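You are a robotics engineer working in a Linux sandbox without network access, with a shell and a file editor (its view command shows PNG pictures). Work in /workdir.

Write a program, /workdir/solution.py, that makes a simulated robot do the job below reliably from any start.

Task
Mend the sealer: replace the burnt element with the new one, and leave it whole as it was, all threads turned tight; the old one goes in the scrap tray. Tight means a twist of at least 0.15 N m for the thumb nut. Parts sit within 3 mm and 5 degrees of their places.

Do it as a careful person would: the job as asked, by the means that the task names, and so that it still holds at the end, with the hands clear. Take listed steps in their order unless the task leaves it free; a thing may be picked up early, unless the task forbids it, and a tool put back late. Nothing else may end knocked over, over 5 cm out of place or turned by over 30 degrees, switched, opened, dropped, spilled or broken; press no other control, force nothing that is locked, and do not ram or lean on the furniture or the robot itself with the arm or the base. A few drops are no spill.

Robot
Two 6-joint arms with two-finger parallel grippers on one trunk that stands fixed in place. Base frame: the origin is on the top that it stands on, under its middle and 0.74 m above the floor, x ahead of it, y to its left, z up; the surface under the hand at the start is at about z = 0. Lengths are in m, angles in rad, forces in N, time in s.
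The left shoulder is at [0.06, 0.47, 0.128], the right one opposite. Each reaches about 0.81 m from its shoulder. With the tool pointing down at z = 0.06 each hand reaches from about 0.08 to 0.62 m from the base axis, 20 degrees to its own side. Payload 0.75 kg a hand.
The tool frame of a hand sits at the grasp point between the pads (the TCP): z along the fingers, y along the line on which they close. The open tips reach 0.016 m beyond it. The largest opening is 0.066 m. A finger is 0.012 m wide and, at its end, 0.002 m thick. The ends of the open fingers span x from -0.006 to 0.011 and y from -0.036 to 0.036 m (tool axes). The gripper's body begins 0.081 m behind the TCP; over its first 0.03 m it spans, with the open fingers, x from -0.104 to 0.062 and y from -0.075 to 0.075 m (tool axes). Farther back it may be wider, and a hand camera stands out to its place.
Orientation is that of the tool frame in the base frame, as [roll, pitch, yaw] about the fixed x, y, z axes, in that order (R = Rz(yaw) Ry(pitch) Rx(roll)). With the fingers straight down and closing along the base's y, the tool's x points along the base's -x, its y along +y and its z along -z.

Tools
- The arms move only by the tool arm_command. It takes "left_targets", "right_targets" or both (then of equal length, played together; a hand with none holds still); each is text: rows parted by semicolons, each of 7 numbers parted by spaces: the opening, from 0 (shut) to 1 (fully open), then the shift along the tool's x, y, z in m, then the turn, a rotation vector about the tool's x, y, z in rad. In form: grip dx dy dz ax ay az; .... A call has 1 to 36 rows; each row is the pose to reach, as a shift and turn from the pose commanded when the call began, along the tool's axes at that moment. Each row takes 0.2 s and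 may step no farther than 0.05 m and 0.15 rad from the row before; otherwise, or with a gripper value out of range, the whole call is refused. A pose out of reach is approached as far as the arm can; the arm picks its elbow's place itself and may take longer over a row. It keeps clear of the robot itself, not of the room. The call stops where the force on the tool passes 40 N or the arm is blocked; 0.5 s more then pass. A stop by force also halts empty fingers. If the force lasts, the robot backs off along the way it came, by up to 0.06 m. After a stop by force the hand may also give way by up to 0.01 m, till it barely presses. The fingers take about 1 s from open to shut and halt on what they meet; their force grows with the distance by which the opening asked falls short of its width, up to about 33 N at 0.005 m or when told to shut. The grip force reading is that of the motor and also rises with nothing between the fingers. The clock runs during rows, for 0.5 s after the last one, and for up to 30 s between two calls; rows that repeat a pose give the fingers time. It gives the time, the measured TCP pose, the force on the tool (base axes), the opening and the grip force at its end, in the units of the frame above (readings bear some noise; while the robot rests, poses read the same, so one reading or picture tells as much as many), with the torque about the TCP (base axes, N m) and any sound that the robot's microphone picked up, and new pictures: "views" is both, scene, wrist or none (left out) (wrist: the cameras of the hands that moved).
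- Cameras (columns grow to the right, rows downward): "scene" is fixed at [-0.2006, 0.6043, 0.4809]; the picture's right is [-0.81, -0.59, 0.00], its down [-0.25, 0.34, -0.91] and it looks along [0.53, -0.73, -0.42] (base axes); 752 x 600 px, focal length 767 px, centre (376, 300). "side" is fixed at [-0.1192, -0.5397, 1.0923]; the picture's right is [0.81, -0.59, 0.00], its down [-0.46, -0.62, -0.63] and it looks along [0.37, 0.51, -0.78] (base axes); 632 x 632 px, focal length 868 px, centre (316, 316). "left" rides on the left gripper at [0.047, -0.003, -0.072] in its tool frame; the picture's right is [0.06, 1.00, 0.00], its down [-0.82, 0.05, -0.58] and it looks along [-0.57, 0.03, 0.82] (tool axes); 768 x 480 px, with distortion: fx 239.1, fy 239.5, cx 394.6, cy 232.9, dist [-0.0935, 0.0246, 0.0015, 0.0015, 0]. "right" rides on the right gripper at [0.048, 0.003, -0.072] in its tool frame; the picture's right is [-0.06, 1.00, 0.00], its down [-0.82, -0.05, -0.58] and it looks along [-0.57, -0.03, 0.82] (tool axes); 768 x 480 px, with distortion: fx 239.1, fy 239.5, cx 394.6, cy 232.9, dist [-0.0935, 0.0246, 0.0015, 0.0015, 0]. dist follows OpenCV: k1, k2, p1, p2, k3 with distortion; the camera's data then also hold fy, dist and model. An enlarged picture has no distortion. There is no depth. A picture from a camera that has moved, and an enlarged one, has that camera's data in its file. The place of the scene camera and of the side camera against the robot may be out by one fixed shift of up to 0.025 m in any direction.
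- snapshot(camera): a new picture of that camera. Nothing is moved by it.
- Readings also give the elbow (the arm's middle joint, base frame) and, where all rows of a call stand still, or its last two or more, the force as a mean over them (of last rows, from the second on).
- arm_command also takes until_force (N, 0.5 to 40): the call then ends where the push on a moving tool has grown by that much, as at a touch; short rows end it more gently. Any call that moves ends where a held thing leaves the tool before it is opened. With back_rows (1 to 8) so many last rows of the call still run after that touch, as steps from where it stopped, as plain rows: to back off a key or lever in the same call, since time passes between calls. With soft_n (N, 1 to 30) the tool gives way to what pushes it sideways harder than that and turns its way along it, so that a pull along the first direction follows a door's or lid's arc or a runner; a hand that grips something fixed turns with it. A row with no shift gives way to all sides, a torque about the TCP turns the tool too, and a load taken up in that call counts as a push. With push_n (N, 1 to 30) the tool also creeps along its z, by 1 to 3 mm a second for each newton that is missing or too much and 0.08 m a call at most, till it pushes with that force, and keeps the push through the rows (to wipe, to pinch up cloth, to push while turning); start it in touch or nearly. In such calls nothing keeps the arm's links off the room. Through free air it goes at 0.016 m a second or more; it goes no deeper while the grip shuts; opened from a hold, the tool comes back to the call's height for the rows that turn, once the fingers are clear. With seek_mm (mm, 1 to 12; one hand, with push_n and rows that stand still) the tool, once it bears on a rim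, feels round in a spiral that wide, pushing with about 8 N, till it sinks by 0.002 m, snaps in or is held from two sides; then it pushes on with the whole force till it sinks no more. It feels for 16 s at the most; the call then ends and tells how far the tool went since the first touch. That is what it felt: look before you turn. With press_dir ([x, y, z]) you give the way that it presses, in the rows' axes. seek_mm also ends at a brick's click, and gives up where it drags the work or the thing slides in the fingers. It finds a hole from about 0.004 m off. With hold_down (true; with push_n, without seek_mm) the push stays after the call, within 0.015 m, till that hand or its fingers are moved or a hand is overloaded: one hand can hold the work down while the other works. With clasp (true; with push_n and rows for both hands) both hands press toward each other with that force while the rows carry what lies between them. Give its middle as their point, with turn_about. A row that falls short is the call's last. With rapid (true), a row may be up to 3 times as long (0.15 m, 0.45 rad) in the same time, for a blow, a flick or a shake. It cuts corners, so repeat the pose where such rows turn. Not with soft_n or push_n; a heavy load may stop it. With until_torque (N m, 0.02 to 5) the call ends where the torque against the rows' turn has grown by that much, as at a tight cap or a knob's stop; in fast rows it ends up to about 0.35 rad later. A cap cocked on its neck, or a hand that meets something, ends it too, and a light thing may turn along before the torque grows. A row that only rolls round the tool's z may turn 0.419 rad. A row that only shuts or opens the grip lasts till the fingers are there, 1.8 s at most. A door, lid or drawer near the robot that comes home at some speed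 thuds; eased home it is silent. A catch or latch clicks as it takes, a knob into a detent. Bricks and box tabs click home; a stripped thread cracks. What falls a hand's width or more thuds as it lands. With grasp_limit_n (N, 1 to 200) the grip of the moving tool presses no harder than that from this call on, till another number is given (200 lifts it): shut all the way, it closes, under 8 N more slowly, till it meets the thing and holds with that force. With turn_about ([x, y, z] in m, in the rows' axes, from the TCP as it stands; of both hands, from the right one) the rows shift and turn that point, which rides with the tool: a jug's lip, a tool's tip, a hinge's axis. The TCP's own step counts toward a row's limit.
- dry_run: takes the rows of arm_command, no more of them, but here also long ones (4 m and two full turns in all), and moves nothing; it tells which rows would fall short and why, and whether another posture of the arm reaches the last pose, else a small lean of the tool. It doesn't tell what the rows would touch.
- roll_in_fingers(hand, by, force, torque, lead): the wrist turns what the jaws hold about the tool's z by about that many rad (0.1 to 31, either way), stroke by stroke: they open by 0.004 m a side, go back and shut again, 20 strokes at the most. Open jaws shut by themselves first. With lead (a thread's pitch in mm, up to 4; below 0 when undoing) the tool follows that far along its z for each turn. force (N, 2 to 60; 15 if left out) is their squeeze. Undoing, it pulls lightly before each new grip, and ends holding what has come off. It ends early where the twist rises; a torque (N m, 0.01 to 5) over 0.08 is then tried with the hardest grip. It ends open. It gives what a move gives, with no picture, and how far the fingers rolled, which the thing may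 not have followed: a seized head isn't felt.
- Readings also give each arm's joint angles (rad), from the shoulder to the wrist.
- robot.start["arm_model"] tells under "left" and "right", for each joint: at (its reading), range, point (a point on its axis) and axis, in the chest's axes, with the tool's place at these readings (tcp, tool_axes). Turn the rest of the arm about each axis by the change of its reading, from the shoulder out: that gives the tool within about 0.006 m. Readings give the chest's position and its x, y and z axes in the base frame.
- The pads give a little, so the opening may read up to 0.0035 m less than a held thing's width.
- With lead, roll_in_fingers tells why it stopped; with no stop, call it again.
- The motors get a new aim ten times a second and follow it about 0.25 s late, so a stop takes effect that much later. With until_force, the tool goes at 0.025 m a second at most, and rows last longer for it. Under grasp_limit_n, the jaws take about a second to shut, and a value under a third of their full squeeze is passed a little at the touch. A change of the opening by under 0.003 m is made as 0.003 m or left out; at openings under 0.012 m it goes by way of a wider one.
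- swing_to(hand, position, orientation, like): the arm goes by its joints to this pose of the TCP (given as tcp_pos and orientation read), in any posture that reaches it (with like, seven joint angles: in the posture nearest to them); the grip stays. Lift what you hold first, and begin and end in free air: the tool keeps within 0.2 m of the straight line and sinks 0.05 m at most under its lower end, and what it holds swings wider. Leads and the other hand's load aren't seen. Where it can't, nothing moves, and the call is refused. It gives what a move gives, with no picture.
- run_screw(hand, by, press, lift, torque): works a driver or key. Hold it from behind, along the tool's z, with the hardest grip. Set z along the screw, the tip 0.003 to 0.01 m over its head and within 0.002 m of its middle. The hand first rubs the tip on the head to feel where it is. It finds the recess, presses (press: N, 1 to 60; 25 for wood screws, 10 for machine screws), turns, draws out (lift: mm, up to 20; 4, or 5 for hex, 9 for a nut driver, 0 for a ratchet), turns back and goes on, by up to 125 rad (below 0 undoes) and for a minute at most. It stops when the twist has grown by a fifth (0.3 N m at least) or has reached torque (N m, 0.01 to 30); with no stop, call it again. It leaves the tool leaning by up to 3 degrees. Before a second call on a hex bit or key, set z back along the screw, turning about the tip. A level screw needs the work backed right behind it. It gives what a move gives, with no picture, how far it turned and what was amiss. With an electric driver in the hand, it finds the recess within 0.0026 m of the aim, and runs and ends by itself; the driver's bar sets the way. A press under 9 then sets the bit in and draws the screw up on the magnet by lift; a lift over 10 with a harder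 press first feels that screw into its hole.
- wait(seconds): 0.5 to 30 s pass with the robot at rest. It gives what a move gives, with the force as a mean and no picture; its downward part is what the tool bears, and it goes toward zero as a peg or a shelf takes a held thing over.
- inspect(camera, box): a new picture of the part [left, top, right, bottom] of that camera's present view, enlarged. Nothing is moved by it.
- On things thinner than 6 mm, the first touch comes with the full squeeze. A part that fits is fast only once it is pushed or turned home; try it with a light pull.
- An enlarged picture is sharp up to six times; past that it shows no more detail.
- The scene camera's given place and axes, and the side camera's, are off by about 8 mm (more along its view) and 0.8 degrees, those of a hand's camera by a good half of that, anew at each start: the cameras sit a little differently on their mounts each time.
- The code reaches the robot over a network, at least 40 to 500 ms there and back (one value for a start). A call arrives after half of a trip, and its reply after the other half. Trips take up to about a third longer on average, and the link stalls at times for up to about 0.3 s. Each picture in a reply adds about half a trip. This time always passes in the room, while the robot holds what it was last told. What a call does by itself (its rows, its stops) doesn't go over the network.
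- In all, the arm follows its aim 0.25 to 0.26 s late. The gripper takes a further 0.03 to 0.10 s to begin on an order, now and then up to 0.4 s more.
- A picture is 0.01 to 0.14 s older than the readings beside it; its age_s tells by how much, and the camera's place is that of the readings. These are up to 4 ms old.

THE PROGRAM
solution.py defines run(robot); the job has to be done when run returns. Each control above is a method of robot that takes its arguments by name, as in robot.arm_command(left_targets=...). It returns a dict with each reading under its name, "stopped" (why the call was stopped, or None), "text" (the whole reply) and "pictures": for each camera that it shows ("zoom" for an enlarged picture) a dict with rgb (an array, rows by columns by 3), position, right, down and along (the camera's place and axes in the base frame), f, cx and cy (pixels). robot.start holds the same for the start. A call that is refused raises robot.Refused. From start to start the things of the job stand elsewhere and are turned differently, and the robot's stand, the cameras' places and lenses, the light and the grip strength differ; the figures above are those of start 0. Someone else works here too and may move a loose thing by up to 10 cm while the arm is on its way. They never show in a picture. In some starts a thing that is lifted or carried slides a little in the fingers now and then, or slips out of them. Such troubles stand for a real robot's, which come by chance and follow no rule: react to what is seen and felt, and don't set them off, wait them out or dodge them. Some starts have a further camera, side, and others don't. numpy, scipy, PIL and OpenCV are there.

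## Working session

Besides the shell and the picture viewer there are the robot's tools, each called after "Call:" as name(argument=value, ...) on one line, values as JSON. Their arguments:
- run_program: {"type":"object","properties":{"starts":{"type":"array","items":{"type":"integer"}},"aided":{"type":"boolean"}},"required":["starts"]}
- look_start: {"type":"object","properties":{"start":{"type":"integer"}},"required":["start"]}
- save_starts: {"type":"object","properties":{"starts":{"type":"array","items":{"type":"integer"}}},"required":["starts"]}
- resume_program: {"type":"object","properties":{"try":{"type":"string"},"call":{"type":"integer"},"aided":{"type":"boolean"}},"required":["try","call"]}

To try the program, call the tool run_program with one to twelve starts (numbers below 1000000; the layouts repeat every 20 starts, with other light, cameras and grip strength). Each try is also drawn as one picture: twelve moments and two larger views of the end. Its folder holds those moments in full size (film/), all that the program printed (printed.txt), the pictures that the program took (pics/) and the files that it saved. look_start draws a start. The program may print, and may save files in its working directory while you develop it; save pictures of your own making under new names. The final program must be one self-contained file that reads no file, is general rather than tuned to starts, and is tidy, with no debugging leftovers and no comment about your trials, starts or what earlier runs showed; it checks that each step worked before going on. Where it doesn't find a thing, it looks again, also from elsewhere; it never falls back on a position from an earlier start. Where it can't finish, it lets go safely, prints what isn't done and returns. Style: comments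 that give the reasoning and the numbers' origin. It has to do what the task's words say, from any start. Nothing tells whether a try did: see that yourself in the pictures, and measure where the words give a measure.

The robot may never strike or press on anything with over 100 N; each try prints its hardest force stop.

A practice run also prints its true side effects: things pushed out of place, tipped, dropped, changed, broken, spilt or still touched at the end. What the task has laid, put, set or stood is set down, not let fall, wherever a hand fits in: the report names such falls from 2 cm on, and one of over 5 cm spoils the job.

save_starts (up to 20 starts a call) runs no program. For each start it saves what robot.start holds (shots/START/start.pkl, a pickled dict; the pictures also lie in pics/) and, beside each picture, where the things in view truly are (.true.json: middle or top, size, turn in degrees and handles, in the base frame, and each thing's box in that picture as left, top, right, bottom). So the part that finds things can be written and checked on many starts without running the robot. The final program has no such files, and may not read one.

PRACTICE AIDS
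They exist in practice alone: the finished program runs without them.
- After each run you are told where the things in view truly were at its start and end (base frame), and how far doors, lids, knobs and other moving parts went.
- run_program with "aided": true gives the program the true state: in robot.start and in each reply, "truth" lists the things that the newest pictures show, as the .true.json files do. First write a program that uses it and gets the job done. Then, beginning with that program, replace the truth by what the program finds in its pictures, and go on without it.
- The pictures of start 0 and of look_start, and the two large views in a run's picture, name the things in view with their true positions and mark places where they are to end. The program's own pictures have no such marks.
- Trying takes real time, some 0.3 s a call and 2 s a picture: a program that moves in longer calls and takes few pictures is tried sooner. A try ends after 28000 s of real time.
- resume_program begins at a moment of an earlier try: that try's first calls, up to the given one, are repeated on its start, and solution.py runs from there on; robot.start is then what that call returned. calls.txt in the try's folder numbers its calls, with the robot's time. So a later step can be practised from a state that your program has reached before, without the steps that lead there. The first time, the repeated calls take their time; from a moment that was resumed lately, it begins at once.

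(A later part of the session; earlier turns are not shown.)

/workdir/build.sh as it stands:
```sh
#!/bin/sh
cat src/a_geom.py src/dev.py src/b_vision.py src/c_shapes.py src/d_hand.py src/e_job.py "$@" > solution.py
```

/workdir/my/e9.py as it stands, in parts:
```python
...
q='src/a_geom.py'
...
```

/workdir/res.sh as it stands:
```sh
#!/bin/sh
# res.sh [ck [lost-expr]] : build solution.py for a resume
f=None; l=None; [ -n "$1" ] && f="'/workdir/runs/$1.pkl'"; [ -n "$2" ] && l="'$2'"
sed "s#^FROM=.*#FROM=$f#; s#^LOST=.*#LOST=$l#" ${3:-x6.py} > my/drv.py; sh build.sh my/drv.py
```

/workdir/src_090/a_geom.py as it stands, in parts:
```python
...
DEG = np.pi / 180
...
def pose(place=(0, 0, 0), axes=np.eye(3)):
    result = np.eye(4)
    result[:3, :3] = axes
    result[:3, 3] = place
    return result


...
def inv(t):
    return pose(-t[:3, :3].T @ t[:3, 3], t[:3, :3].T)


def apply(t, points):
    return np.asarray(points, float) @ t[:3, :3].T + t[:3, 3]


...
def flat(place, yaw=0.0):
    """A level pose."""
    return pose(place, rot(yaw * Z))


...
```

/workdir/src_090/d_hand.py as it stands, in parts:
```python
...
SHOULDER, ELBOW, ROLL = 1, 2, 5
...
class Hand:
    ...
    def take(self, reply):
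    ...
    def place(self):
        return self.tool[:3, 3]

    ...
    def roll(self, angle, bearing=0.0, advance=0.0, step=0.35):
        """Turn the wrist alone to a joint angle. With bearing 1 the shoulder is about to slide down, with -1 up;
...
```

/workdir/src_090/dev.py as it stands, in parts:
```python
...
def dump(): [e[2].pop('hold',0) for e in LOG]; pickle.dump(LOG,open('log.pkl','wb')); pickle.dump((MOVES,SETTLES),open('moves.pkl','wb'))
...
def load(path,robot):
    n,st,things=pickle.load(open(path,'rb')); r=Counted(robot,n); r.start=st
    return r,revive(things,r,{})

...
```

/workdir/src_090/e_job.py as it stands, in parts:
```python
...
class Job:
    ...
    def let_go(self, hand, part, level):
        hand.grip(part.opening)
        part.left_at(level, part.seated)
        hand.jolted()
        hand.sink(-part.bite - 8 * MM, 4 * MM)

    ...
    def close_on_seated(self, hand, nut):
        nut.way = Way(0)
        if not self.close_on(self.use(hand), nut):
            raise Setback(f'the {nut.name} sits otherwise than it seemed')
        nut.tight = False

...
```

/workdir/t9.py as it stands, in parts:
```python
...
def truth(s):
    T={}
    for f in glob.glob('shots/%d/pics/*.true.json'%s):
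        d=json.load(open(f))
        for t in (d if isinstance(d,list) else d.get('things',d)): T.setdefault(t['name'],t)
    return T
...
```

Call:
run_program(starts=[820,831,854,869,897,901,923,945,968,992])

```text
start 820: the program ran to its end; ended at 1034 s after 626 calls; force stops 0; side effects: none; picture: runs/091_start820/film.png
truly, at the start (base frame, m): new element middle [0.432, 0.025, 0.021], turned -100.0 degrees; element cover middle [0.278, -0.015, 0.067], turned -90.0 degrees; thumb nut middle [0.263, 0.055, 0.07], turned -90.0 degrees; thumb nut middle [0.263, -0.085, 0.07], turned -90.0 degrees; burnt element middle [0.297, -0.015, 0.069], turned -90.0 degrees; scrap top [0.327, 0.225, 0.004], turned -90.0 degrees; spare sealer arm middle [0.297, -0.3, 0.25], turned to 125.0 degrees (shut 0.0, open 125.0); scrap tray middle [0.327, 0.225, 0.013], turned -90.0 degrees; spare sealer middle [0.291, -0.04, 0.056], turned -90.0 degrees; element rest middle [0.432, 0.025, 0.008], turned -100.0 degrees; leaflet middle [0.591, -0.052, 0.133], turned -91.0 degrees; bottle cap middle [0.237, 0.455, 0.011], turned 90.0 degrees; refill bottle middle [0.327, 0.515, 0.07], turned -168.0 degrees; refill bottle middle [0.412, 0.515, 0.07], turned -121.0 degrees; bottle cap middle [0.237, 0.515, 0.011], turned 90.0 degrees
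truly, at the end (base frame, m): new element middle [0.295, -0.015, 0.069], turned -89.0 degrees; element cover middle [0.277, -0.015, 0.067], turned -89.0 degrees; thumb nut middle [0.26, 0.054, 0.07], turned -78.0 degrees; thumb nut middle [0.262, -0.086, 0.07], turned 151.0 degrees; burnt element middle [0.328, 0.23, 0.009], turned 0.0 degrees; scrap top [0.327, 0.232, 0.004], turned -90.0 degrees; spare sealer arm middle [0.299, -0.3, 0.25], turned to 125.0 degrees (shut 0.0, open 125.0); spare sealer middle [0.289, -0.04, 0.056], turned -89.0 degrees; bottle cap middle [0.237, 0.455, 0.011], turned 90.0 degrees; scrap tray middle [0.327, 0.232, 0.013], turned -90.0 degrees; refill bottle middle [0.327, 0.515, 0.07], turned -168.0 degrees; bottle cap middle [0.237, 0.515, 0.011], turned 90.0 degrees; bottle cap middle [0.237, 0.575, 0.011], turned 90.0 degrees; refill bottle middle [0.412, 0.515, 0.07], turned -121.0 degrees; refill bottle middle [0.327, 0.6, 0.07], turned 98.0 degrees; element rest middle [0.431, 0.025, 0.008], turned -100.0 degrees
truly, parts that move: spare sealer arm turns from 0 (shut) to 125 (open) degrees: 125 at the start, 125 to 125 on the way, 125 at the end
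Could not screw the thumb nut at the hinge back on: the thumb nut at the hinge does not go on.
The sealer is mended.

start 831: the program ran to its end; ended at 813 s after 501 calls; force stops 0; side effects: none; picture: runs/091_start831/film.png
truly, at the start (base frame, m): new element middle [0.384, 0.044, 0.021], turned -94.0 degrees; element cover middle [0.278, -0.015, 0.067], turned -90.0 degrees; thumb nut middle [0.263, 0.055, 0.07], turned -90.0 degrees; thumb nut middle [0.263, -0.085, 0.07], turned -90.0 degrees; burnt element middle [0.297, -0.015, 0.069], turned -90.0 degrees; scrap top [0.327, 0.225, 0.004], turned -90.0 degrees; spare sealer arm middle [0.297, -0.3, 0.25], turned to 125.0 degrees (shut 0.0, open 125.0); spare sealer middle [0.291, -0.04, 0.056], turned -90.0 degrees; scrap tray middle [0.327, 0.225, 0.013], turned -90.0 degrees; element rest middle [0.384, 0.044, 0.008], turned -94.0 degrees; bottle cap middle [0.237, 0.455, 0.011], turned 90.0 degrees; leaflet middle [0.629, -0.072, 0.133], turned -86.0 degrees; refill bottle middle [0.327, 0.515, 0.07], turned -168.0 degrees; refill bottle middle [0.412, 0.515, 0.07], turned -121.0 degrees; bottle cap middle [0.237, 0.515, 0.011], turned 90.0 degrees
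truly, at the end (base frame, m): new element middle [0.295, -0.015, 0.069], turned -89.0 degrees; element cover middle [0.277, -0.015, 0.067], turned -89.0 degrees; thumb nut middle [0.26, 0.054, 0.07], turned -131.0 degrees; thumb nut middle [0.262, -0.086, 0.07], turned -135.0 degrees; burnt element middle [0.327, 0.22, 0.009], turned 1.0 degrees; scrap top [0.327, 0.22, 0.004], turned -89.0 degrees; spare sealer arm middle [0.298, -0.301, 0.25], turned to 125.0 degrees (shut 0.0, open 125.0); spare sealer middle [0.289, -0.041, 0.056], turned -89.0 degrees; bottle cap middle [0.237, 0.455, 0.011], turned 90.0 degrees; scrap tray middle [0.327, 0.22, 0.013], turned -89.0 degrees; refill bottle middle [0.327, 0.515, 0.07], turned -168.0 degrees; bottle cap middle [0.237, 0.515, 0.011], turned 90.0 degrees; bottle cap middle [0.237, 0.575, 0.011], turned 90.0 degrees; refill bottle middle [0.412, 0.515, 0.07], turned -121.0 degrees; refill bottle middle [0.327, 0.6, 0.07], turned 98.0 degrees; element rest middle [0.384, 0.044, 0.008], turned -94.0 degrees
truly, parts that move: spare sealer arm turns from 0 (shut) to 125 (open) degrees: 125 at the start, 125 to 125 on the way, 125 at the end
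The sealer is mended.

start 854: the program ran to its end; ended at 914 s after 558 calls; force stops 0; side effects: none; picture: runs/091_start854/film.png
truly, at the start (base frame, m): new element middle [0.387, -0.095, 0.021], turned -96.0 degrees; element cover middle [0.278, -0.015, 0.067], turned -90.0 degrees; thumb nut middle [0.263, 0.055, 0.07], turned -90.0 degrees; thumb nut middle [0.263, -0.085, 0.07], turned -90.0 degrees; burnt element middle [0.297, -0.015, 0.069], turned -90.0 degrees; scrap top [0.327, 0.225, 0.004], turned -90.0 degrees; spare sealer arm middle [0.297, -0.3, 0.25], turned to 125.0 degrees (shut 0.0, open 125.0); spare sealer middle [0.291, -0.04, 0.056], turned -90.0 degrees; element rest middle [0.387, -0.095, 0.008], turned -96.0 degrees; scrap tray middle [0.327, 0.225, 0.013], turned -90.0 degrees; leaflet middle [0.602, -0.028, 0.133], turned -99.0 degrees; bottle cap middle [0.237, 0.455, 0.011], turned 90.0 degrees; refill bottle middle [0.327, 0.515, 0.07], turned -168.0 degrees; refill bottle middle [0.412, 0.515, 0.07], turned -121.0 degrees; bottle cap middle [0.237, 0.515, 0.011], turned 90.0 degrees
truly, at the end (base frame, m): new element middle [0.295, -0.016, 0.069], turned -90.0 degrees; element cover middle [0.278, -0.014, 0.067], turned -89.0 degrees; thumb nut middle [0.261, 0.054, 0.07], turned -143.0 degrees; thumb nut middle [0.262, -0.086, 0.07], turned -138.0 degrees; burnt element middle [0.329, 0.22, 0.009], turned 0.0 degrees; scrap top [0.327, 0.217, 0.004], turned -90.0 degrees; spare sealer arm middle [0.298, -0.3, 0.25], turned to 125.0 degrees (shut 0.0, open 125.0); spare sealer middle [0.29, -0.04, 0.056], turned -89.0 degrees; bottle cap middle [0.237, 0.455, 0.011], turned 90.0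 degrees; scrap tray middle [0.327, 0.217, 0.013], turned -90.0 degrees; bottle cap middle [0.237, 0.515, 0.011], turned 90.0 degrees; refill bottle middle [0.327, 0.515, 0.07], turned -168.0 degrees; element rest middle [0.387, -0.095, 0.008], turned -96.0 degrees; bottle cap middle [0.237, 0.575, 0.011], turned 90.0 degrees; refill bottle middle [0.412, 0.515, 0.07], turned -121.0 degrees; refill bottle middle [0.327, 0.6, 0.07], turned 98.0 degrees
truly, parts that move: spare sealer arm turns from 0 (shut) to 125 (open) degrees: 125 at the start, 125 to 125 on the way, 125 at the end
The sealer is mended.

start 869: the program ran to its end; ended at 994 s after 547 calls; force stops 0; side effects: none; picture: runs/091_start869/film.png
truly, at the start (base frame, m): new element middle [0.372, -0.149, 0.021], turned -84.0 degrees; element cover middle [0.228, -0.065, 0.067], turned -90.0 degrees; thumb nut middle [0.213, 0.005, 0.07], turned -90.0 degrees; thumb nut middle [0.213, -0.135, 0.07], turned -90.0 degrees; burnt element middle [0.247, -0.065, 0.069], turned -90.0 degrees; scrap top [0.277, 0.175, 0.004], turned -90.0 degrees; spare sealer arm middle [0.247, -0.35, 0.25], turned to 125.0 degrees (shut 0.0, open 125.0); element rest middle [0.372, -0.149, 0.008], turned -84.0 degrees; scrap tray middle [0.277, 0.175, 0.013], turned -90.0 degrees; leaflet middle [0.531, -0.06, 0.133], turned -94.0 degrees; spare sealer middle [0.241, -0.09, 0.056], turned -90.0 degrees; refill bottle middle [0.362, 0.465, 0.07], turned -121.0 degrees; refill bottle middle [0.277, 0.465, 0.07], turned -168.0 degrees
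truly, at the end (base frame, m): new element middle [0.245, -0.066, 0.069], turned -89.0 degrees; element cover middle [0.227, -0.066, 0.067], turned -89.0 degrees; thumb nut middle [0.21, 0.004, 0.07], turned -51.0 degrees; thumb nut middle [0.212, -0.136, 0.07], turned -126.0 degrees; burnt element middle [0.278, 0.173, 0.009], turned 1.0 degrees; scrap top [0.277, 0.172, 0.004], turned -89.0 degrees; spare sealer arm middle [0.249, -0.351, 0.25], turned to 125.0 degrees (shut 0.0, open 125.0); spare sealer middle [0.239, -0.091, 0.056], turned -89.0 degrees; bottle cap middle [0.187, 0.405, 0.011], turned 90.0 degrees; scrap tray middle [0.277, 0.172, 0.013], turned -89.0 degrees; bottle cap middle [0.187, 0.465, 0.011], turned 90.0 degrees; refill bottle middle [0.277, 0.465, 0.07], turned -168.0 degrees; element rest middle [0.372, -0.149, 0.008], turned -84.0 degrees; bottle cap middle [0.187, 0.525, 0.011], turned 90.0 degrees; refill bottle middle [0.362, 0.465, 0.07], turned -121.0 degrees; refill bottle middle [0.277, 0.55, 0.07], turned 98.0 degrees
truly, parts that move: spare sealer arm turns from 0 (shut) to 125 (open) degrees: 125 at the start, 125 to 125 on the way, 125 at the end
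The sealer is mended.

start 897: the program ran to its end; ended at 929 s after 581 calls; force stops 0; side effects: none; picture: runs/091_start897/film.png
truly, at the start (base frame, m): new element middle [0.336, -0.01, 0.021], turned -86.0 degrees; element cover middle [0.228, -0.065, 0.067], turned -90.0 degrees; thumb nut middle [0.213, 0.005, 0.07], turned -90.0 degrees; thumb nut middle [0.213, -0.135, 0.07], turned -90.0 degrees; burnt element middle [0.247, -0.065, 0.069], turned -90.0 degrees; scrap top [0.277, 0.175, 0.004], turned -90.0 degrees; spare sealer arm middle [0.247, -0.35, 0.25], turned to 125.0 degrees (shut 0.0, open 125.0); scrap tray middle [0.277, 0.175, 0.013], turned -90.0 degrees; spare sealer middle [0.241, -0.09, 0.056], turned -90.0 degrees; element rest middle [0.336, -0.01, 0.008], turned -86.0 degrees; leaflet middle [0.528, -0.137, 0.133], turned -85.0 degrees; refill bottle middle [0.362, 0.465, 0.07], turned -121.0 degrees; bottle cap middle [0.187, 0.405, 0.011], turned 90.0 degrees; refill bottle middle [0.277, 0.465, 0.07], turned -168.0 degrees; bottle cap middle [0.187, 0.465, 0.011], turned 90.0 degrees
truly, at the end (base frame, m): new element middle [0.247, -0.065, 0.069], turned -90.0 degrees; element cover middle [0.228, -0.064, 0.067], turned -90.0 degrees; thumb nut middle [0.212, 0.005, 0.07], turned -145.0 degrees; thumb nut middle [0.213, -0.135, 0.07], turned -121.0 degrees; burnt element middle [0.277, 0.169, 0.009], turned 1.0 degrees; scrap top [0.277, 0.169, 0.004], turned -89.0 degrees; spare sealer arm middle [0.248, -0.35, 0.25], turned to 125.0 degrees (shut 0.0, open 125.0); spare sealer middle [0.24, -0.09, 0.056], turned -90.0 degrees; bottle cap middle [0.187, 0.405, 0.011], turned 90.0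 degrees; scrap tray middle [0.277, 0.169, 0.013], turned -89.0 degrees; refill bottle middle [0.277, 0.465, 0.07], turned -168.0 degrees; bottle cap middle [0.187, 0.465, 0.011], turned 90.0 degrees; refill bottle middle [0.362, 0.465, 0.07], turned -121.0 degrees; bottle cap middle [0.187, 0.525, 0.011], turned 90.0 degrees; refill bottle middle [0.277, 0.55, 0.07], turned 98.0 degrees; element rest middle [0.337, -0.01, 0.008], turned -86.0 degrees
truly, parts that move: spare sealer arm turns from 0 (shut) to 125 (open) degrees: 125 at the start, 125 to 125 on the way, 125 at the end
The sealer is mended.

start 901: the program ran to its end; ended at 1112 s after 582 calls; force stops 0; side effects: none; picture: runs/091_start901/film.png
truly, at the start (base frame, m): new element middle [0.436, -0.189, 0.021], turned -59.0 degrees; element cover middle [0.278, -0.065, 0.067], turned -90.0 degrees; thumb nut middle [0.263, 0.005, 0.07], turned -90.0 degrees; thumb nut middle [0.263, -0.135, 0.07], turned -90.0 degrees; burnt element middle [0.297, -0.065, 0.069], turned -90.0 degrees; scrap top [0.327, 0.175, 0.004], turned -90.0 degrees; spare sealer arm middle [0.297, -0.35, 0.25], turned to 125.0 degrees (shut 0.0, open 125.0); scrap tray middle [0.327, 0.175, 0.013], turned -90.0 degrees; spare sealer middle [0.291, -0.09, 0.056], turned -90.0 degrees; element rest middle [0.436, -0.189, 0.008], turned -59.0 degrees; leaflet middle [0.621, -0.058, 0.133], turned -86.0 degrees; bottle cap middle [0.237, 0.405, 0.011], turned 90.0 degrees; refill bottle middle [0.327, 0.465, 0.07], turned -168.0 degrees; refill bottle middle [0.412, 0.465, 0.07], turned -121.0 degrees
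truly, at the end (base frame, m): new element middle [0.296, -0.065, 0.069], turned -89.0 degrees; element cover middle [0.278, -0.065, 0.067], turned -90.0 degrees; thumb nut middle [0.261, 0.004, 0.07], turned -120.0 degrees; thumb nut middle [0.262, -0.136, 0.07], turned -146.0 degrees; burnt element middle [0.331, 0.176, 0.009], turned 0.0 degrees; scrap top [0.327, 0.175, 0.004], turned -90.0 degrees; spare sealer arm middle [0.298, -0.35, 0.25], turned to 125.0 degrees (shut 0.0, open 125.0); spare sealer middle [0.29, -0.09, 0.056], turned -90.0 degrees; bottle cap middle [0.237, 0.405, 0.011], turned 90.0 degrees; scrap tray middle [0.327, 0.175, 0.013], turned -90.0 degrees; bottle cap middle [0.237, 0.465, 0.011], turned 90.0 degrees; refill bottle middle [0.327, 0.465, 0.07], turned -168.0 degrees; element rest middle [0.436, -0.189, 0.008], turned -59.0 degrees; bottle cap middle [0.237, 0.525, 0.011], turned 90.0 degrees; refill bottle middle [0.412, 0.465, 0.07], turned -121.0 degrees; refill bottle middle [0.327, 0.55, 0.07], turned 98.0 degrees
truly, parts that move: spare sealer arm turns from 0 (shut) to 125 (open) degrees: 125 at the start, 125 to 125 on the way, 125 at the end
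The sealer is mended.

start 923: the program ran to its end; ended at 841 s after 504 calls; force stops 0; side effects: none; picture: runs/091_start923/film.png
truly, at the start (base frame, m): new element middle [0.408, -0.016, 0.021], turned -95.0 degrees; element cover middle [0.278, -0.065, 0.067], turned -90.0 degrees; thumb nut middle [0.263, 0.005, 0.07], turned -90.0 degrees; thumb nut middle [0.263, -0.135, 0.07], turned -90.0 degrees; burnt element middle [0.297, -0.065, 0.069], turned -90.0 degrees; scrap top [0.327, 0.175, 0.004], turned -90.0 degrees; spare sealer arm middle [0.297, -0.35, 0.25], turned to 125.0 degrees (shut 0.0, open 125.0); spare sealer middle [0.291, -0.09, 0.056], turned -90.0 degrees; scrap tray middle [0.327, 0.175, 0.013], turned -90.0 degrees; element rest middle [0.408, -0.016, 0.008], turned -95.0 degrees; leaflet middle [0.587, -0.172, 0.133], turned -89.0 degrees; bottle cap middle [0.237, 0.405, 0.011], turned 90.0 degrees; refill bottle middle [0.327, 0.465, 0.07], turned -168.0 degrees; refill bottle middle [0.412, 0.465, 0.07], turned -121.0 degrees; bottle cap middle [0.237, 0.465, 0.011], turned 90.0 degrees
truly, at the end (base frame, m): new element middle [0.296, -0.065, 0.069], turned -90.0 degrees; element cover middle [0.278, -0.064, 0.067], turned -90.0 degrees; thumb nut middle [0.262, 0.005, 0.07], turned 15.0 degrees; thumb nut middle [0.263, -0.135, 0.07], turned -128.0 degrees; burnt element middle [0.329, 0.176, 0.009], turned 0.0 degrees; scrap top [0.327, 0.175, 0.004], turned -90.0 degrees; spare sealer arm middle [0.298, -0.35, 0.25], turned to 125.0 degrees (shut 0.0, open 125.0); spare sealer middle [0.29, -0.09, 0.056], turned -90.0 degrees; bottle cap middle [0.237, 0.405, 0.011], turned 90.0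 degrees; scrap tray middle [0.327, 0.175, 0.013], turned -90.0 degrees; refill bottle middle [0.327, 0.465, 0.07], turned -168.0 degrees; bottle cap middle [0.237, 0.465, 0.011], turned 90.0 degrees; bottle cap middle [0.237, 0.525, 0.011], turned 90.0 degrees; refill bottle middle [0.412, 0.465, 0.07], turned -121.0 degrees; refill bottle middle [0.327, 0.55, 0.07], turned 98.0 degrees; element rest middle [0.408, -0.016, 0.008], turned -95.0 degrees
truly, parts that move: spare sealer arm turns from 0 (shut) to 125 (open) degrees: 125 at the start, 125 to 125 on the way, 125 at the end
The sealer is mended.

start 945: the program ran to its end; ended at 870 s after 545 calls; force stops 0; side effects: none; picture: runs/091_start945/film.png
truly, at the start (base frame, m): new element middle [0.466, -0.034, 0.021], turned -93.0 degrees; element cover middle [0.278, -0.065, 0.067], turned -90.0 degrees; thumb nut middle [0.263, 0.005, 0.07], turned -90.0 degrees; thumb nut middle [0.263, -0.135, 0.07], turned -90.0 degrees; burnt element middle [0.297, -0.065, 0.069], turned -90.0 degrees; scrap top [0.327, 0.175, 0.004], turned -90.0 degrees; spare sealer arm middle [0.297, -0.35, 0.25], turned to 125.0 degrees (shut 0.0, open 125.0); spare sealer middle [0.291, -0.09, 0.056], turned -90.0 degrees; scrap tray middle [0.327, 0.175, 0.013], turned -90.0 degrees; element rest middle [0.466, -0.034, 0.008], turned -93.0 degrees; leaflet middle [0.617, -0.2, 0.133], turned -89.0 degrees; bottle cap middle [0.237, 0.405, 0.011], turned 90.0 degrees; refill bottle middle [0.327, 0.465, 0.07], turned -168.0 degrees; refill bottle middle [0.412, 0.465, 0.07], turned -121.0 degrees; bottle cap middle [0.237, 0.465, 0.011], turned 90.0 degrees
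truly, at the end (base frame, m): new element middle [0.295, -0.065, 0.069], turned -90.0 degrees; element cover middle [0.278, -0.065, 0.067], turned -90.0 degrees; thumb nut middle [0.261, 0.005, 0.07], turned -146.0 degrees; thumb nut middle [0.262, -0.135, 0.07], turned -151.0 degrees; burnt element middle [0.328, 0.169, 0.009], turned 1.0 degrees; scrap top [0.327, 0.168, 0.004], turned -89.0 degrees; spare sealer arm middle [0.298, -0.35, 0.25], turned to 125.0 degrees (shut 0.0, open 125.0); spare sealer middle [0.29, -0.09, 0.056], turned -90.0 degrees; bottle cap middle [0.237, 0.405, 0.011], turned 90.0 degrees; scrap tray middle [0.327, 0.168, 0.013], turned -89.0 degrees; refill bottle middle [0.327, 0.465, 0.07], turned -168.0 degrees; bottle cap middle [0.237, 0.465, 0.011], turned 90.0 degrees; bottle cap middle [0.237, 0.525, 0.011], turned 90.0 degrees; refill bottle middle [0.412, 0.465, 0.07], turned -121.0 degrees; refill bottle middle [0.327, 0.55, 0.07], turned 98.0 degrees; bottle cap middle [0.237, 0.585, 0.011], turned 90.0 degrees
truly, parts that move: spare sealer arm turns from 0 (shut) to 125 (open) degrees: 125 at the start, 125 to 125 on the way, 125 at the end
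The sealer is mended.

start 968: the program ran to its end; ended at 808 s after 505 calls; force stops 0; side effects: none; picture: runs/091_start968/film.png
truly, at the start (base frame, m): new element middle [0.445, -0.127, 0.021], turned -95.0 degrees; element cover middle [0.278, -0.065, 0.067], turned -90.0 degrees; thumb nut middle [0.263, 0.005, 0.07], turned -90.0 degrees; thumb nut middle [0.263, -0.135, 0.07], turned -90.0 degrees; burnt element middle [0.297, -0.065, 0.069], turned -90.0 degrees; scrap top [0.327, 0.175, 0.004], turned -90.0 degrees; spare sealer arm middle [0.297, -0.35, 0.25], turned to 125.0 degrees (shut 0.0, open 125.0); spare sealer middle [0.291, -0.09, 0.056], turned -90.0 degrees; scrap tray middle [0.327, 0.175, 0.013], turned -90.0 degrees; element rest middle [0.445, -0.127, 0.008], turned -95.0 degrees; leaflet middle [0.641, -0.173, 0.133], turned -92.0 degrees; bottle cap middle [0.237, 0.405, 0.011], turned 90.0 degrees; refill bottle middle [0.327, 0.465, 0.07], turned -168.0 degrees; refill bottle middle [0.412, 0.465, 0.07], turned -121.0 degrees; bottle cap middle [0.237, 0.465, 0.011], turned 90.0 degrees
truly, at the end (base frame, m): new element middle [0.294, -0.066, 0.069], turned -89.0 degrees; element cover middle [0.276, -0.065, 0.067], turned -89.0 degrees; thumb nut middle [0.259, 0.004, 0.07], turned -118.0 degrees; thumb nut middle [0.261, -0.136, 0.07], turned -146.0 degrees; burnt element middle [0.329, 0.168, 0.009], turned 0.0 degrees; scrap top [0.327, 0.167, 0.004], turned -90.0 degrees; spare sealer arm middle [0.299, -0.351, 0.25], turned to 125.0 degrees (shut 0.0, open 125.0); spare sealer middle [0.289, -0.091, 0.056], turned -89.0 degrees; bottle cap middle [0.237, 0.405, 0.011], turned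 90.0 degrees; scrap tray middle [0.327, 0.167, 0.013], turned -90.0 degrees; bottle cap middle [0.237, 0.465, 0.011], turned 90.0 degrees; refill bottle middle [0.327, 0.465, 0.07], turned -168.0 degrees; bottle cap middle [0.237, 0.525, 0.011], turned 90.0 degrees; refill bottle middle [0.412, 0.465, 0.07], turned -121.0 degrees; element rest middle [0.445, -0.127, 0.008], turned -95.0 degrees; refill bottle middle [0.327, 0.55, 0.07], turned 98.0 degrees
truly, parts that move: spare sealer arm turns from 0 (shut) to 125 (open) degrees: 125 at the start, 125 to 125 on the way, 125 at the end
The sealer is mended.

start 992: the program ran to its end; ended at 992 s after 502 calls; force stops 0; side effects: none; picture: runs/091_start992/film.png
truly, at the start (base frame, m): new element middle [0.408, -0.089, 0.021], turned -95.0 degrees; element cover middle [0.278, -0.065, 0.067], turned -90.0 degrees; thumb nut middle [0.263, 0.005, 0.07], turned -90.0 degrees; thumb nut middle [0.263, -0.135, 0.07], turned -90.0 degrees; burnt element middle [0.297, -0.065, 0.069], turned -90.0 degrees; scrap top [0.327, 0.175, 0.004], turned -90.0 degrees; spare sealer arm middle [0.297, -0.35, 0.25], turned to 125.0 degrees (shut 0.0, open 125.0); spare sealer middle [0.291, -0.09, 0.056], turned -90.0 degrees; scrap tray middle [0.327, 0.175, 0.013], turned -90.0 degrees; element rest middle [0.408, -0.089, 0.008], turned -95.0 degrees; leaflet middle [0.573, -0.22, 0.133], turned -90.0 degrees; bottle cap middle [0.237, 0.405, 0.011], turned 90.0 degrees; refill bottle middle [0.327, 0.465, 0.07], turned -168.0 degrees; refill bottle middle [0.412, 0.465, 0.07], turned -121.0 degrees
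truly, at the end (base frame, m): new element middle [0.295, -0.066, 0.069], turned -90.0 degrees; element cover middle [0.278, -0.066, 0.067], turned -90.0 degrees; thumb nut middle [0.261, 0.004, 0.07], turned 17.0 degrees; thumb nut middle [0.262, -0.136, 0.07], turned -146.0 degrees; burnt element middle [0.33, 0.175, 0.009], turned 0.0 degrees; scrap top [0.327, 0.175, 0.004], turned -90.0 degrees; spare sealer arm middle [0.298, -0.35, 0.25], turned to 125.0 degrees (shut 0.0, open 125.0); spare sealer middle [0.29, -0.09, 0.056], turned -90.0 degrees; bottle cap middle [0.237, 0.405, 0.011], turned 90.0 degrees; scrap tray middle [0.327, 0.175, 0.013], turned -90.0 degrees; refill bottle middle [0.327, 0.465, 0.07], turned -168.0 degrees; bottle cap middle [0.237, 0.465, 0.011], turned 90.0 degrees; element rest middle [0.408, -0.089, 0.008], turned -95.0 degrees; bottle cap middle [0.237, 0.525, 0.011], turned 90.0 degrees; refill bottle middle [0.412, 0.465, 0.07], turned -121.0 degrees; refill bottle middle [0.327, 0.55, 0.07], turned 98.0 degrees
truly, parts that move: spare sealer arm turns from 0 (shut) to 125 (open) degrees: 125 at the start, 125 to 125 on the way, 125 at the end
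The sealer is mended.
```

```bash
cd /workdir; for r in runs/090_start*; do echo "== $r"; grep -h "twists\|tight at" $r/notes.txt | cut -c1-200; done; ls runs/090_start700; cat src/dev.py | cut -c1-220
```

```text
== runs/090_start700
twists [0.07 0.1  0.07 0.27]
  tight at [0.0 -0.0]
twists [ 0.03  0.07  0.07  0.09  0.2   0.15  0.23  0.16 -0.08  0.33]
  tight at [0.0 0.2]
== runs/090_start711
twists [0.05 0.09 0.05 0.06 0.02 0.08 0.04 0.11 0.17 0.23 0.23 0.33]
  tight at [0.0 -0.2]
twists [0.07 0.05 0.09 0.06 0.1  0.08 0.04 0.06 0.24 0.3 ]
  tight at [0.0 -0.5]
== runs/090_start714
twists [ 0.03  0.03  0.07  0.11  0.06  0.06  0.05  0.03  0.03  0.05  0.16  0.22  0.2  -0.11  0.19  0.27  0.36]
  tight at [0.0 0.0]
twists [0.04 0.04 0.08 0.08 0.03 0.03 0.19 0.28]
  tight at [0.0 0.0]
== runs/090_start729
twists [0.07 0.07 0.04 0.11 0.01 0.07 0.06 0.06 0.13 0.21 0.3 ]
  tight at [0.0 0.1]
twists [0.03 0.08 0.03 0.07 0.17 0.17 0.22 0.34]
  tight at [0.0 -0.4]
== runs/090_start737
twists [0.08 0.08 0.03 0.16 0.23 0.31]
  tight at [0.0 0.0]
twists [0.07 0.1  0.07 0.11 0.07 0.33]
  tight at [0.0 -0.2]
== runs/090_start742
twists [0.05 0.08 0.08 0.05 0.06 0.11 0.23 0.21 0.15 0.01 0.44]
  tight at [0.0 0.1]
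twists [0.04 0.1  0.09 0.02 0.04 0.06 0.06 0.19 0.23 0.37]
  tight at [0.0 -0.0]
== runs/090_start753
twists [0.03 0.04 0.05 0.04 0.03 0.08 0.26 0.37]
  tight at [0.0 0.1]
twists [ 0.02  0.05  0.03  0.03 -0.    0.1   0.04  0.11  0.01  0.27  0.33]
  tight at [0.0 0.4]
== runs/090_start766
twists [0.08 0.08 0.05 0.07 0.08 0.06 0.22 0.34]
  tight at [0.0 -0.2]
twists [0.08 0.12 0.05 0.03 0.1  0.07 0.08 0.22 0.22 0.3 ]
  tight at [0.0 -0.2]
== runs/090_start775
twists [-0.01  0.06  0.07  0.02  0.05  0.07  0.1   0.3 ]
  tight at [0.0 -0.0]
twists [0.03 0.01 0.07 0.19 0.31]
  tight at [0.0 -0.2]
== runs/090_start784
twists [0.05 0.09 0.04 0.12 0.   0.08 0.05 0.05 0.04 0.15 0.21 0.3 ]
  tight at [0.0 0.1]
twists [ 0.09  0.05  0.08  0.08 -0.02 -0.01  0.24  0.24  0.31]
  tight at [0.0 0.1]
calls.txt
ck_1.pkl
ck_10.pkl
ck_11.pkl
ck_12.pkl
ck_2.pkl
ck_3.pkl
ck_4.pkl
ck_5.pkl
ck_6.pkl
ck_7.pkl
ck_8.pkl
ck_9.pkl
film
film.png
log.pkl
moves.pkl
notes.txt
pics
printed.txt
solution.py
import pickle
np.set_printoptions(precision=4,suppress=True,linewidth=170)
LOG=[]; MOVES=[]; SETTLES=[]
def keep(name,pic,d,**kw): LOG.append((name,pic,dict({k:v for k,v in d.items() if k not in ('pictures','text')},**kw)))
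def dump(): [e[2].pop('hold',0) for e in LOG]; pickle.dump(LOG,open('log.pkl','wb')); pickle.dump((MOVES,SETTLES),open('moves.pkl','wb'))
def mm(v): return '['+' '.join('%.1f'%x for x in np.ravel(v)*1e3)+']'
def dg(v): return '['+' '.join('%.1f'%x for x in np.degrees(np.ravel(v)))+']'
def ps(t): return mm(t[:3,3])+dg(rotvec(t[:3,:3]))
def tl(t): return mm(t[:3,3])+dg(t[:2,2])
def overlay(fit,view,im=None,scale=1):
    if im is None: im=cv2.resize(view.rgb[:,:,::-1].astype(np.uint8),None,fx=scale,fy=scale,interpolation=cv2.INTER_CUBIC)
    sightings,error,limit,seen=fit.dev; k=0
    for s in sightings:
        n=len(s[1])
        if s[0] is view and id(view) in seen:
            edges,ins,st=seen[id(view)]; inl=np.zeros(len(ins),bool); inl[np.where(st)[0]]=(abs(error)<limit)[k:k+n]
            for p,o,i in zip(view.pixels(apply(fit.pose,edges.points)),ins,inl):
                if o: cv2.circle(im,tuple(((p+.5)*scale*8-4).astype(int)),8,(0,255,0) if i else (0,0,255),-1,cv2.LINE_AA,3)
        k+=n
    return im
def residuals(fit):
    sightings,error,limit,seen=fit.dev; names=np.concatenate([seen[id(s[0])][0].names[seen[id(s[0])][2]] for s in sightings])
    return ' '.join('%s %.1f'%(k,np.median(error[names==k])) for k in sorted(set(names)))
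class Counted:
    def __init__(s,r,n=0): s.r,s.n,s.start,s.Refused,s.truth=r,n,r.start,r.Refused,{t['name']:t for t in r.start.get('truth',[])}
    def __getattr__(s,k):
        f=getattr(s.r,k)
        def g(**kw):
            s.n+=1; d=f(**kw)
            s.truth.update({t['name']:t for t in d.get('truth',[]) or []}); s.last=d
            if d.get('truth'): s.nuts=[t for t in d['truth'] if t['name']=='thumb nut']
            if 'sound' in d.get('text','') or 'heard' in d.get('text',''): note('SOUND',[l for l in d['text'].split('\n') if 'sound' in l or 'heard' in l])
            return d
        return g
def plain(o):
    if isinstance(o,Counted): return ('@robot',)
    if isinstance(o,(Fit,View)): return None
    if type(o).__name__=='Way': return ('@way',tuple(o))
    if isinstance(o,dict): return {k:plain(v) for k,v in o.items()}
    if type(o) is list: return [plain(v) for v in o]
    if callable(o) and getattr(o,'__name__',None) in globals(): return ('@fn',o.__name__)
    if type(o).__module__==Counted.__module__ and hasattr(o,'__dict__') and not callable(o):
        if id(o) in SEEN: return ('@ref',id(o))
        SEEN.add(id(o)); return ('@obj',type(o).__name__,id(o),plain(o.__dict__))
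    return o
def revive(o,robot,refs):
    if type(o) is tuple and o and type(o[0]) is str:
        if o[0]=='@robot': return robot
        if o[0]=='@way': return Way(*o[1])
        if o[0]=='@fn': return globals()[o[1]]
        if o[0]=='@ref': return refs[o[1]]
        if o[0]=='@obj':
            c=globals()[o[1]]; x=refs[o[2]]=c.__new__(c); x.__dict__.update(revive(o[3],robot,refs)); return x
    if isinstance(o,dict): return {k:revive(v,robot,refs) for k,v in o.items()}
    if type(o) is list: return [revive(v,robot,refs) for v in o]
    return o
SEEN=set()
def save(name,robot,things):
    SEEN.clear(); st=dict(robot.start); 
    pickle.dump((robot.n,st,plain(things)),open('ck_%s.pkl'%name,'wb')); note('CHECKPOINT',name,'call',robot.n)
def load(path,robot):
    n,st,things=pickle.load(open(path,'rb')); r=Counted(robot,n); r.start=st
    return r,revive(things,r,{})

NOTES=open('notes.txt','w')
def note(*a): print(*a,file=NOTES,flush=True)
detail=note
def shown(name,view,hand,fit):
    key=id(view)
    if not (LOG and LOG[-1][2].get('key')==key):
        LOG.append(('',view.picture,dict(key=key,camera=view.camera,dots=[],hold=view)))
        if len(LOG)>1: LOG[-2][2].pop('hold',None)
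    d=LOG[-1][2]; LOG[-1]=((LOG[-1][0]+' '+name).strip(),LOG[-1][1],d)
    if hand: d.update(tool=hand.tool,gap=hand.gap,q=hand.q)
    sightings,error,limit,seen=fit.dev
    if id(view) in seen:
        edges,ins,st=seen[id(view)]
        if len(error)==st.sum():
            inl=np.zeros(len(ins),bool); inl[np.where(st)[0]]=abs(error)<limit
            P=fit.pose
            d['dots'].append((view.pixels(apply(P,edges.points))[ins],inl[ins]))
def truth_of(robot,part):
    T=getattr(robot,'truth',{}); n={'cover':'element cover'}.get(part.name,part.name)
    if 'nut' in n: n='thumb nut'
    if n not in T or 'spare sealer' not in T: return ''
    s=T['spare sealer']; S=flat([*s['centre'][:2],0],(s['yaw']+90)*DEG)@pose([.006,.025,0]); t=T[n]
    if 'nut' in n and robot.__dict__.get('nuts'): t=min(robot.nuts,key=lambda t:np.linalg.norm(apply(inv(S),t['centre'])-part.place))
    return 'TRUE %s top %.0f yaw %.0f tilt %.0f'%(mm(apply(inv(S),t['centre'])[:2]),t['foot_top_z'][1]*1e3,t['yaw']-s['yaw'],t['tilt'])
def sealer_truth(robot):
    s=getattr(robot,'truth',{}).get('spare sealer')
    if not s: return ''
    k=(*s['centre'][:2],s['yaw'],s['tilt'])
    if robot.__dict__.get('was')==k: return ''
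    robot.was=k; return 'SEALER AT %s'%str(k)
def watch(hand,route):
    pts=np.concatenate([apply(P,np.linspace([x,b[0,1],z],[x,b[1,1],z],30)) for P,b in ((LEVER_OPEN,LEVER),(np.eye(4),POSTS)) for x in b[:,0] for z in b[:,2]])
    if hand.side=='right' and abs(hand.from_base[0,3])>.05:
        d=[(min(clearance(apply(inv(P),s),b) for P,b in ((LEVER_OPEN,LEVER),(np.eye(4),POSTS))),k,i) for i,q in enumerate(route) if i%2==0 or i==len(route)-1 for k,s in enumerate(hand.solids(q,hand.gap))]
        if min(d)[0]<.010: note('  CLOSE',mm(min(d)[0]),'solid',min(d)[1],'row',min(d)[2],'of',len(route),tl(hand.tool_at(route[min(d)[2]])))
```

View /workdir/runs/091_start992/film.png

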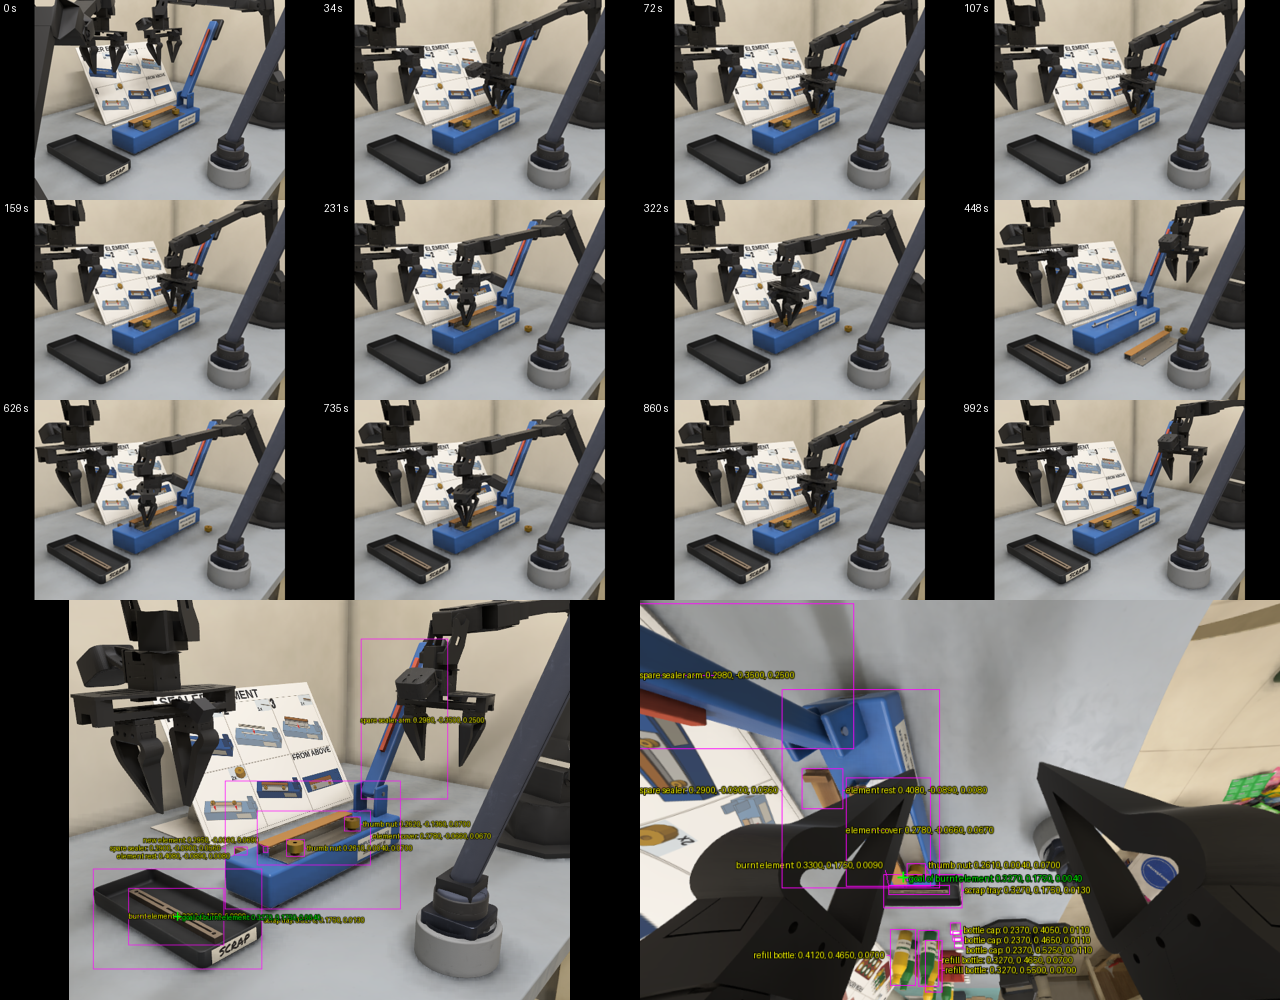

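```bash
cd /workdir && cat > x18.py <<'EOF'
FROM=None
LOST=None
def nut_truth(robot,nut,job):
    robot.snapshot(camera='right')
    s=robot.truth['spare sealer']; S=flat([*s['centre'][:2],0],(s['yaw']+90)*DEG)@pose([.006,.025,0])
    t=min(robot.nuts,key=lambda t:np.linalg.norm(apply(inv(S),t['centre'])-nut.place))
    return t['yaw']-s['yaw'],t['centre'][2],s['yaw']
def run(robot):
    robot,(job,k)=load(FROM,robot); hand=job.right
    print('idle %.3f'%np.median(hand.idle_twists))
    for nut in job.nuts[::-1]:
        job.close_on_seated(hand,nut)
        y0=nut_truth(robot,nut,job); q0=hand.q[ROLL]; print(nut.name,y0)
        for sign,count in ((1,9),(-1,16)):
            out=[]
            for i in range(count):
                hand.roll(hand.q[ROLL]+sign*0.07,0.0)
                tw=[hand.twist]
                for _ in range(3): hand.take(robot.wait(seconds=.5)); tw.append(hand.twist)
                y=nut_truth(robot,nut,job)
                out.append('%.0f/%.1f/%.2f'%(np.degrees(hand.q[ROLL]-q0),-(y[0]-y0[0]),np.mean(tw)))
                if sign>0 and np.mean(tw)>0.42: break
            print(' '.join(out))
        job.let_go(hand,nut,nut.place[2])
    dump()
EOF
grep CHECKPOINT runs/090_start700/notes.txt | tail -2; grep CHECKPOINT runs/090_start753/notes.txt | tail -2; ./res.sh 090_start700/ck_11 "" x18.py
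```

```text
CHECKPOINT 11 call 588
CHECKPOINT 12 call 589
CHECKPOINT 11 call 500
CHECKPOINT 12 call 501
```

Call:
resume_program(try="090_start700", call=588, aided=true)

```text
start 700: the program ran to its end; ended at 1339 s after 271 calls; force stops 0; side effects: none; picture: runs/092_start700/film.png
truly, at the start (base frame, m): new element middle [0.432, 0.025, 0.021], turned -100.0 degrees; element cover middle [0.278, -0.015, 0.067], turned -90.0 degrees; thumb nut middle [0.263, 0.055, 0.07], turned -90.0 degrees; thumb nut middle [0.263, -0.085, 0.07], turned -90.0 degrees; burnt element middle [0.297, -0.015, 0.069], turned -90.0 degrees; scrap top [0.327, 0.225, 0.004], turned -90.0 degrees; spare sealer arm middle [0.297, -0.3, 0.25], turned to 125.0 degrees (shut 0.0, open 125.0); scrap tray middle [0.327, 0.225, 0.013], turned -90.0 degrees; spare sealer middle [0.291, -0.04, 0.056], turned -90.0 degrees; element rest middle [0.432, 0.025, 0.008], turned -100.0 degrees; leaflet middle [0.591, -0.052, 0.133], turned -91.0 degrees; bottle cap middle [0.237, 0.455, 0.011], turned 90.0 degrees; refill bottle middle [0.327, 0.515, 0.07], turned -168.0 degrees; refill bottle middle [0.412, 0.515, 0.07], turned -121.0 degrees; bottle cap middle [0.237, 0.515, 0.011], turned 90.0 degrees
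truly, at the end (base frame, m): new element middle [0.295, -0.015, 0.069], turned -90.0 degrees; element cover middle [0.278, -0.014, 0.067], turned -89.0 degrees; thumb nut middle [0.261, 0.055, 0.07], turned 13.0 degrees; thumb nut middle [0.262, -0.085, 0.07], turned -120.0 degrees; burnt element middle [0.326, 0.221, 0.009], turned 1.0 degrees; scrap top [0.327, 0.217, 0.004], turned -89.0 degrees; spare sealer middle [0.29, -0.04, 0.056], turned -89.0 degrees; element rest middle [0.432, 0.025, 0.008], turned -100.0 degrees; bottle cap middle [0.237, 0.455, 0.011], turned 90.0 degrees; spare sealer arm middle [0.298, -0.3, 0.25], turned to 125.0 degrees (shut 0.0, open 125.0); scrap tray middle [0.327, 0.217, 0.013], turned -89.0 degrees; refill bottle middle [0.327, 0.515, 0.07], turned -168.0 degrees; bottle cap middle [0.237, 0.515, 0.011], turned 90.0 degrees; leaflet middle [0.591, -0.052, 0.133], turned -91.0 degrees; bottle cap middle [0.237, 0.575, 0.011], turned 90.0 degrees; refill bottle middle [0.412, 0.515, 0.07], turned -121.0 degrees
truly, parts that move: spare sealer arm turns from 0 (shut) to 125 (open) degrees: 125 at the start, 125 to 125 on the way, 125 at the end
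idle 0.016
thumb nut at the front (53.0, 0.07, -89.0)
4/2.0/0.14 7/2.0/0.15 11/2.0/0.08 15/2.0/0.01 19/1.0/-0.08 22/1.0/0.11 26/3.0/0.19 29/6.0/0.23 32/9.0/0.27
29/7.0/-0.18 25/3.0/-0.15 22/-0.0/-0.14 18/-4.0/-0.08 14/-7.0/-0.04 10/-11.0/-0.07 7/-15.0/-0.04 3/-18.0/-0.07 -0/-22.0/-0.04 -4/-26.0/-0.04 -8/-30.0/-0.03 -12/-33.0/-0.06 -15/-37.0/-0.03 -19/-41.0/-0.04 -23/-45.0/-0.05 -27/-49.0/-0.04
thumb nut at the hinge (-66.0, 0.07, -89.0)
4/-0.0/0.05 7/1.0/0.21 11/2.0/0.27 14/5.0/0.27 17/7.0/0.33 20/9.0/0.35 23/11.0/0.34 26/12.0/0.34 29/14.0/0.36
24/14.0/0.03 21/13.0/-0.09 17/12.0/-0.21 13/11.0/-0.25 10/8.0/-0.25 7/5.0/-0.24 3/1.0/-0.16 -1/-3.0/-0.13 -5/-7.0/-0.10 -8/-11.0/-0.06 -12/-15.0/-0.03 -16/-19.0/-0.03 -20/-23.0/-0.04 -24/-27.0/-0.00 -28/-31.0/-0.03 -31/-35.0/-0.04
```

```bash
cd /workdir && cat > x18.py <<'EOF'
FROM=None
LOST=None
def nut_truth(robot,nut,job):
    robot.snapshot(camera='right')
    s=robot.truth['spare sealer']; S=flat([*s['centre'][:2],0],(s['yaw']+90)*DEG)@pose([.006,.025,0])
    t=min(robot.nuts,key=lambda t:np.linalg.norm(apply(inv(S),t['centre'])-nut.place))
    return t['yaw']-s['yaw'],t['centre'][2],s['yaw']
def run(robot):
    robot,(job,k)=load(FROM,robot); hand=job.right
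    print('idle %.3f'%np.median(hand.idle_twists))
    for nut in job.nuts[::-1]:
        job.close_on_seated(hand,nut)
        y0=nut_truth(robot,nut,job); q0=hand.q[ROLL]; print(nut.name,y0,q0,robot.last['right_grip_force'] if 'right_grip_force' in robot.last else '')
        for sign,count in ((1,26),(-1,16)):
            out=[]
            for i in range(count):
                hand.roll(hand.q[ROLL]+sign*0.07,0.0)
                t0=hand.twist; snd=[l for l in hand.reply['text'].split('\n') if 'sound' in l.lower() or 'crack' in l or 'heard' in l]
                hand.take(robot.wait(seconds=1.5))
                y=nut_truth(robot,nut,job)
                out.append('%.0f/%.0f/%.2f,%.2f/%.1f'%(np.degrees(hand.q[ROLL]-q0),-(y[0]-y0[0]),t0,hand.twist,hand.gap*1e3)+(str(snd) if snd else ''))
            print(' '.join(out),'sealer',y[2])
        job.let_go(hand,nut,nut.place[2])
    dump()
EOF
./res.sh 090_start700/ck_11 "" x18.py
```

```text
(no output)
```

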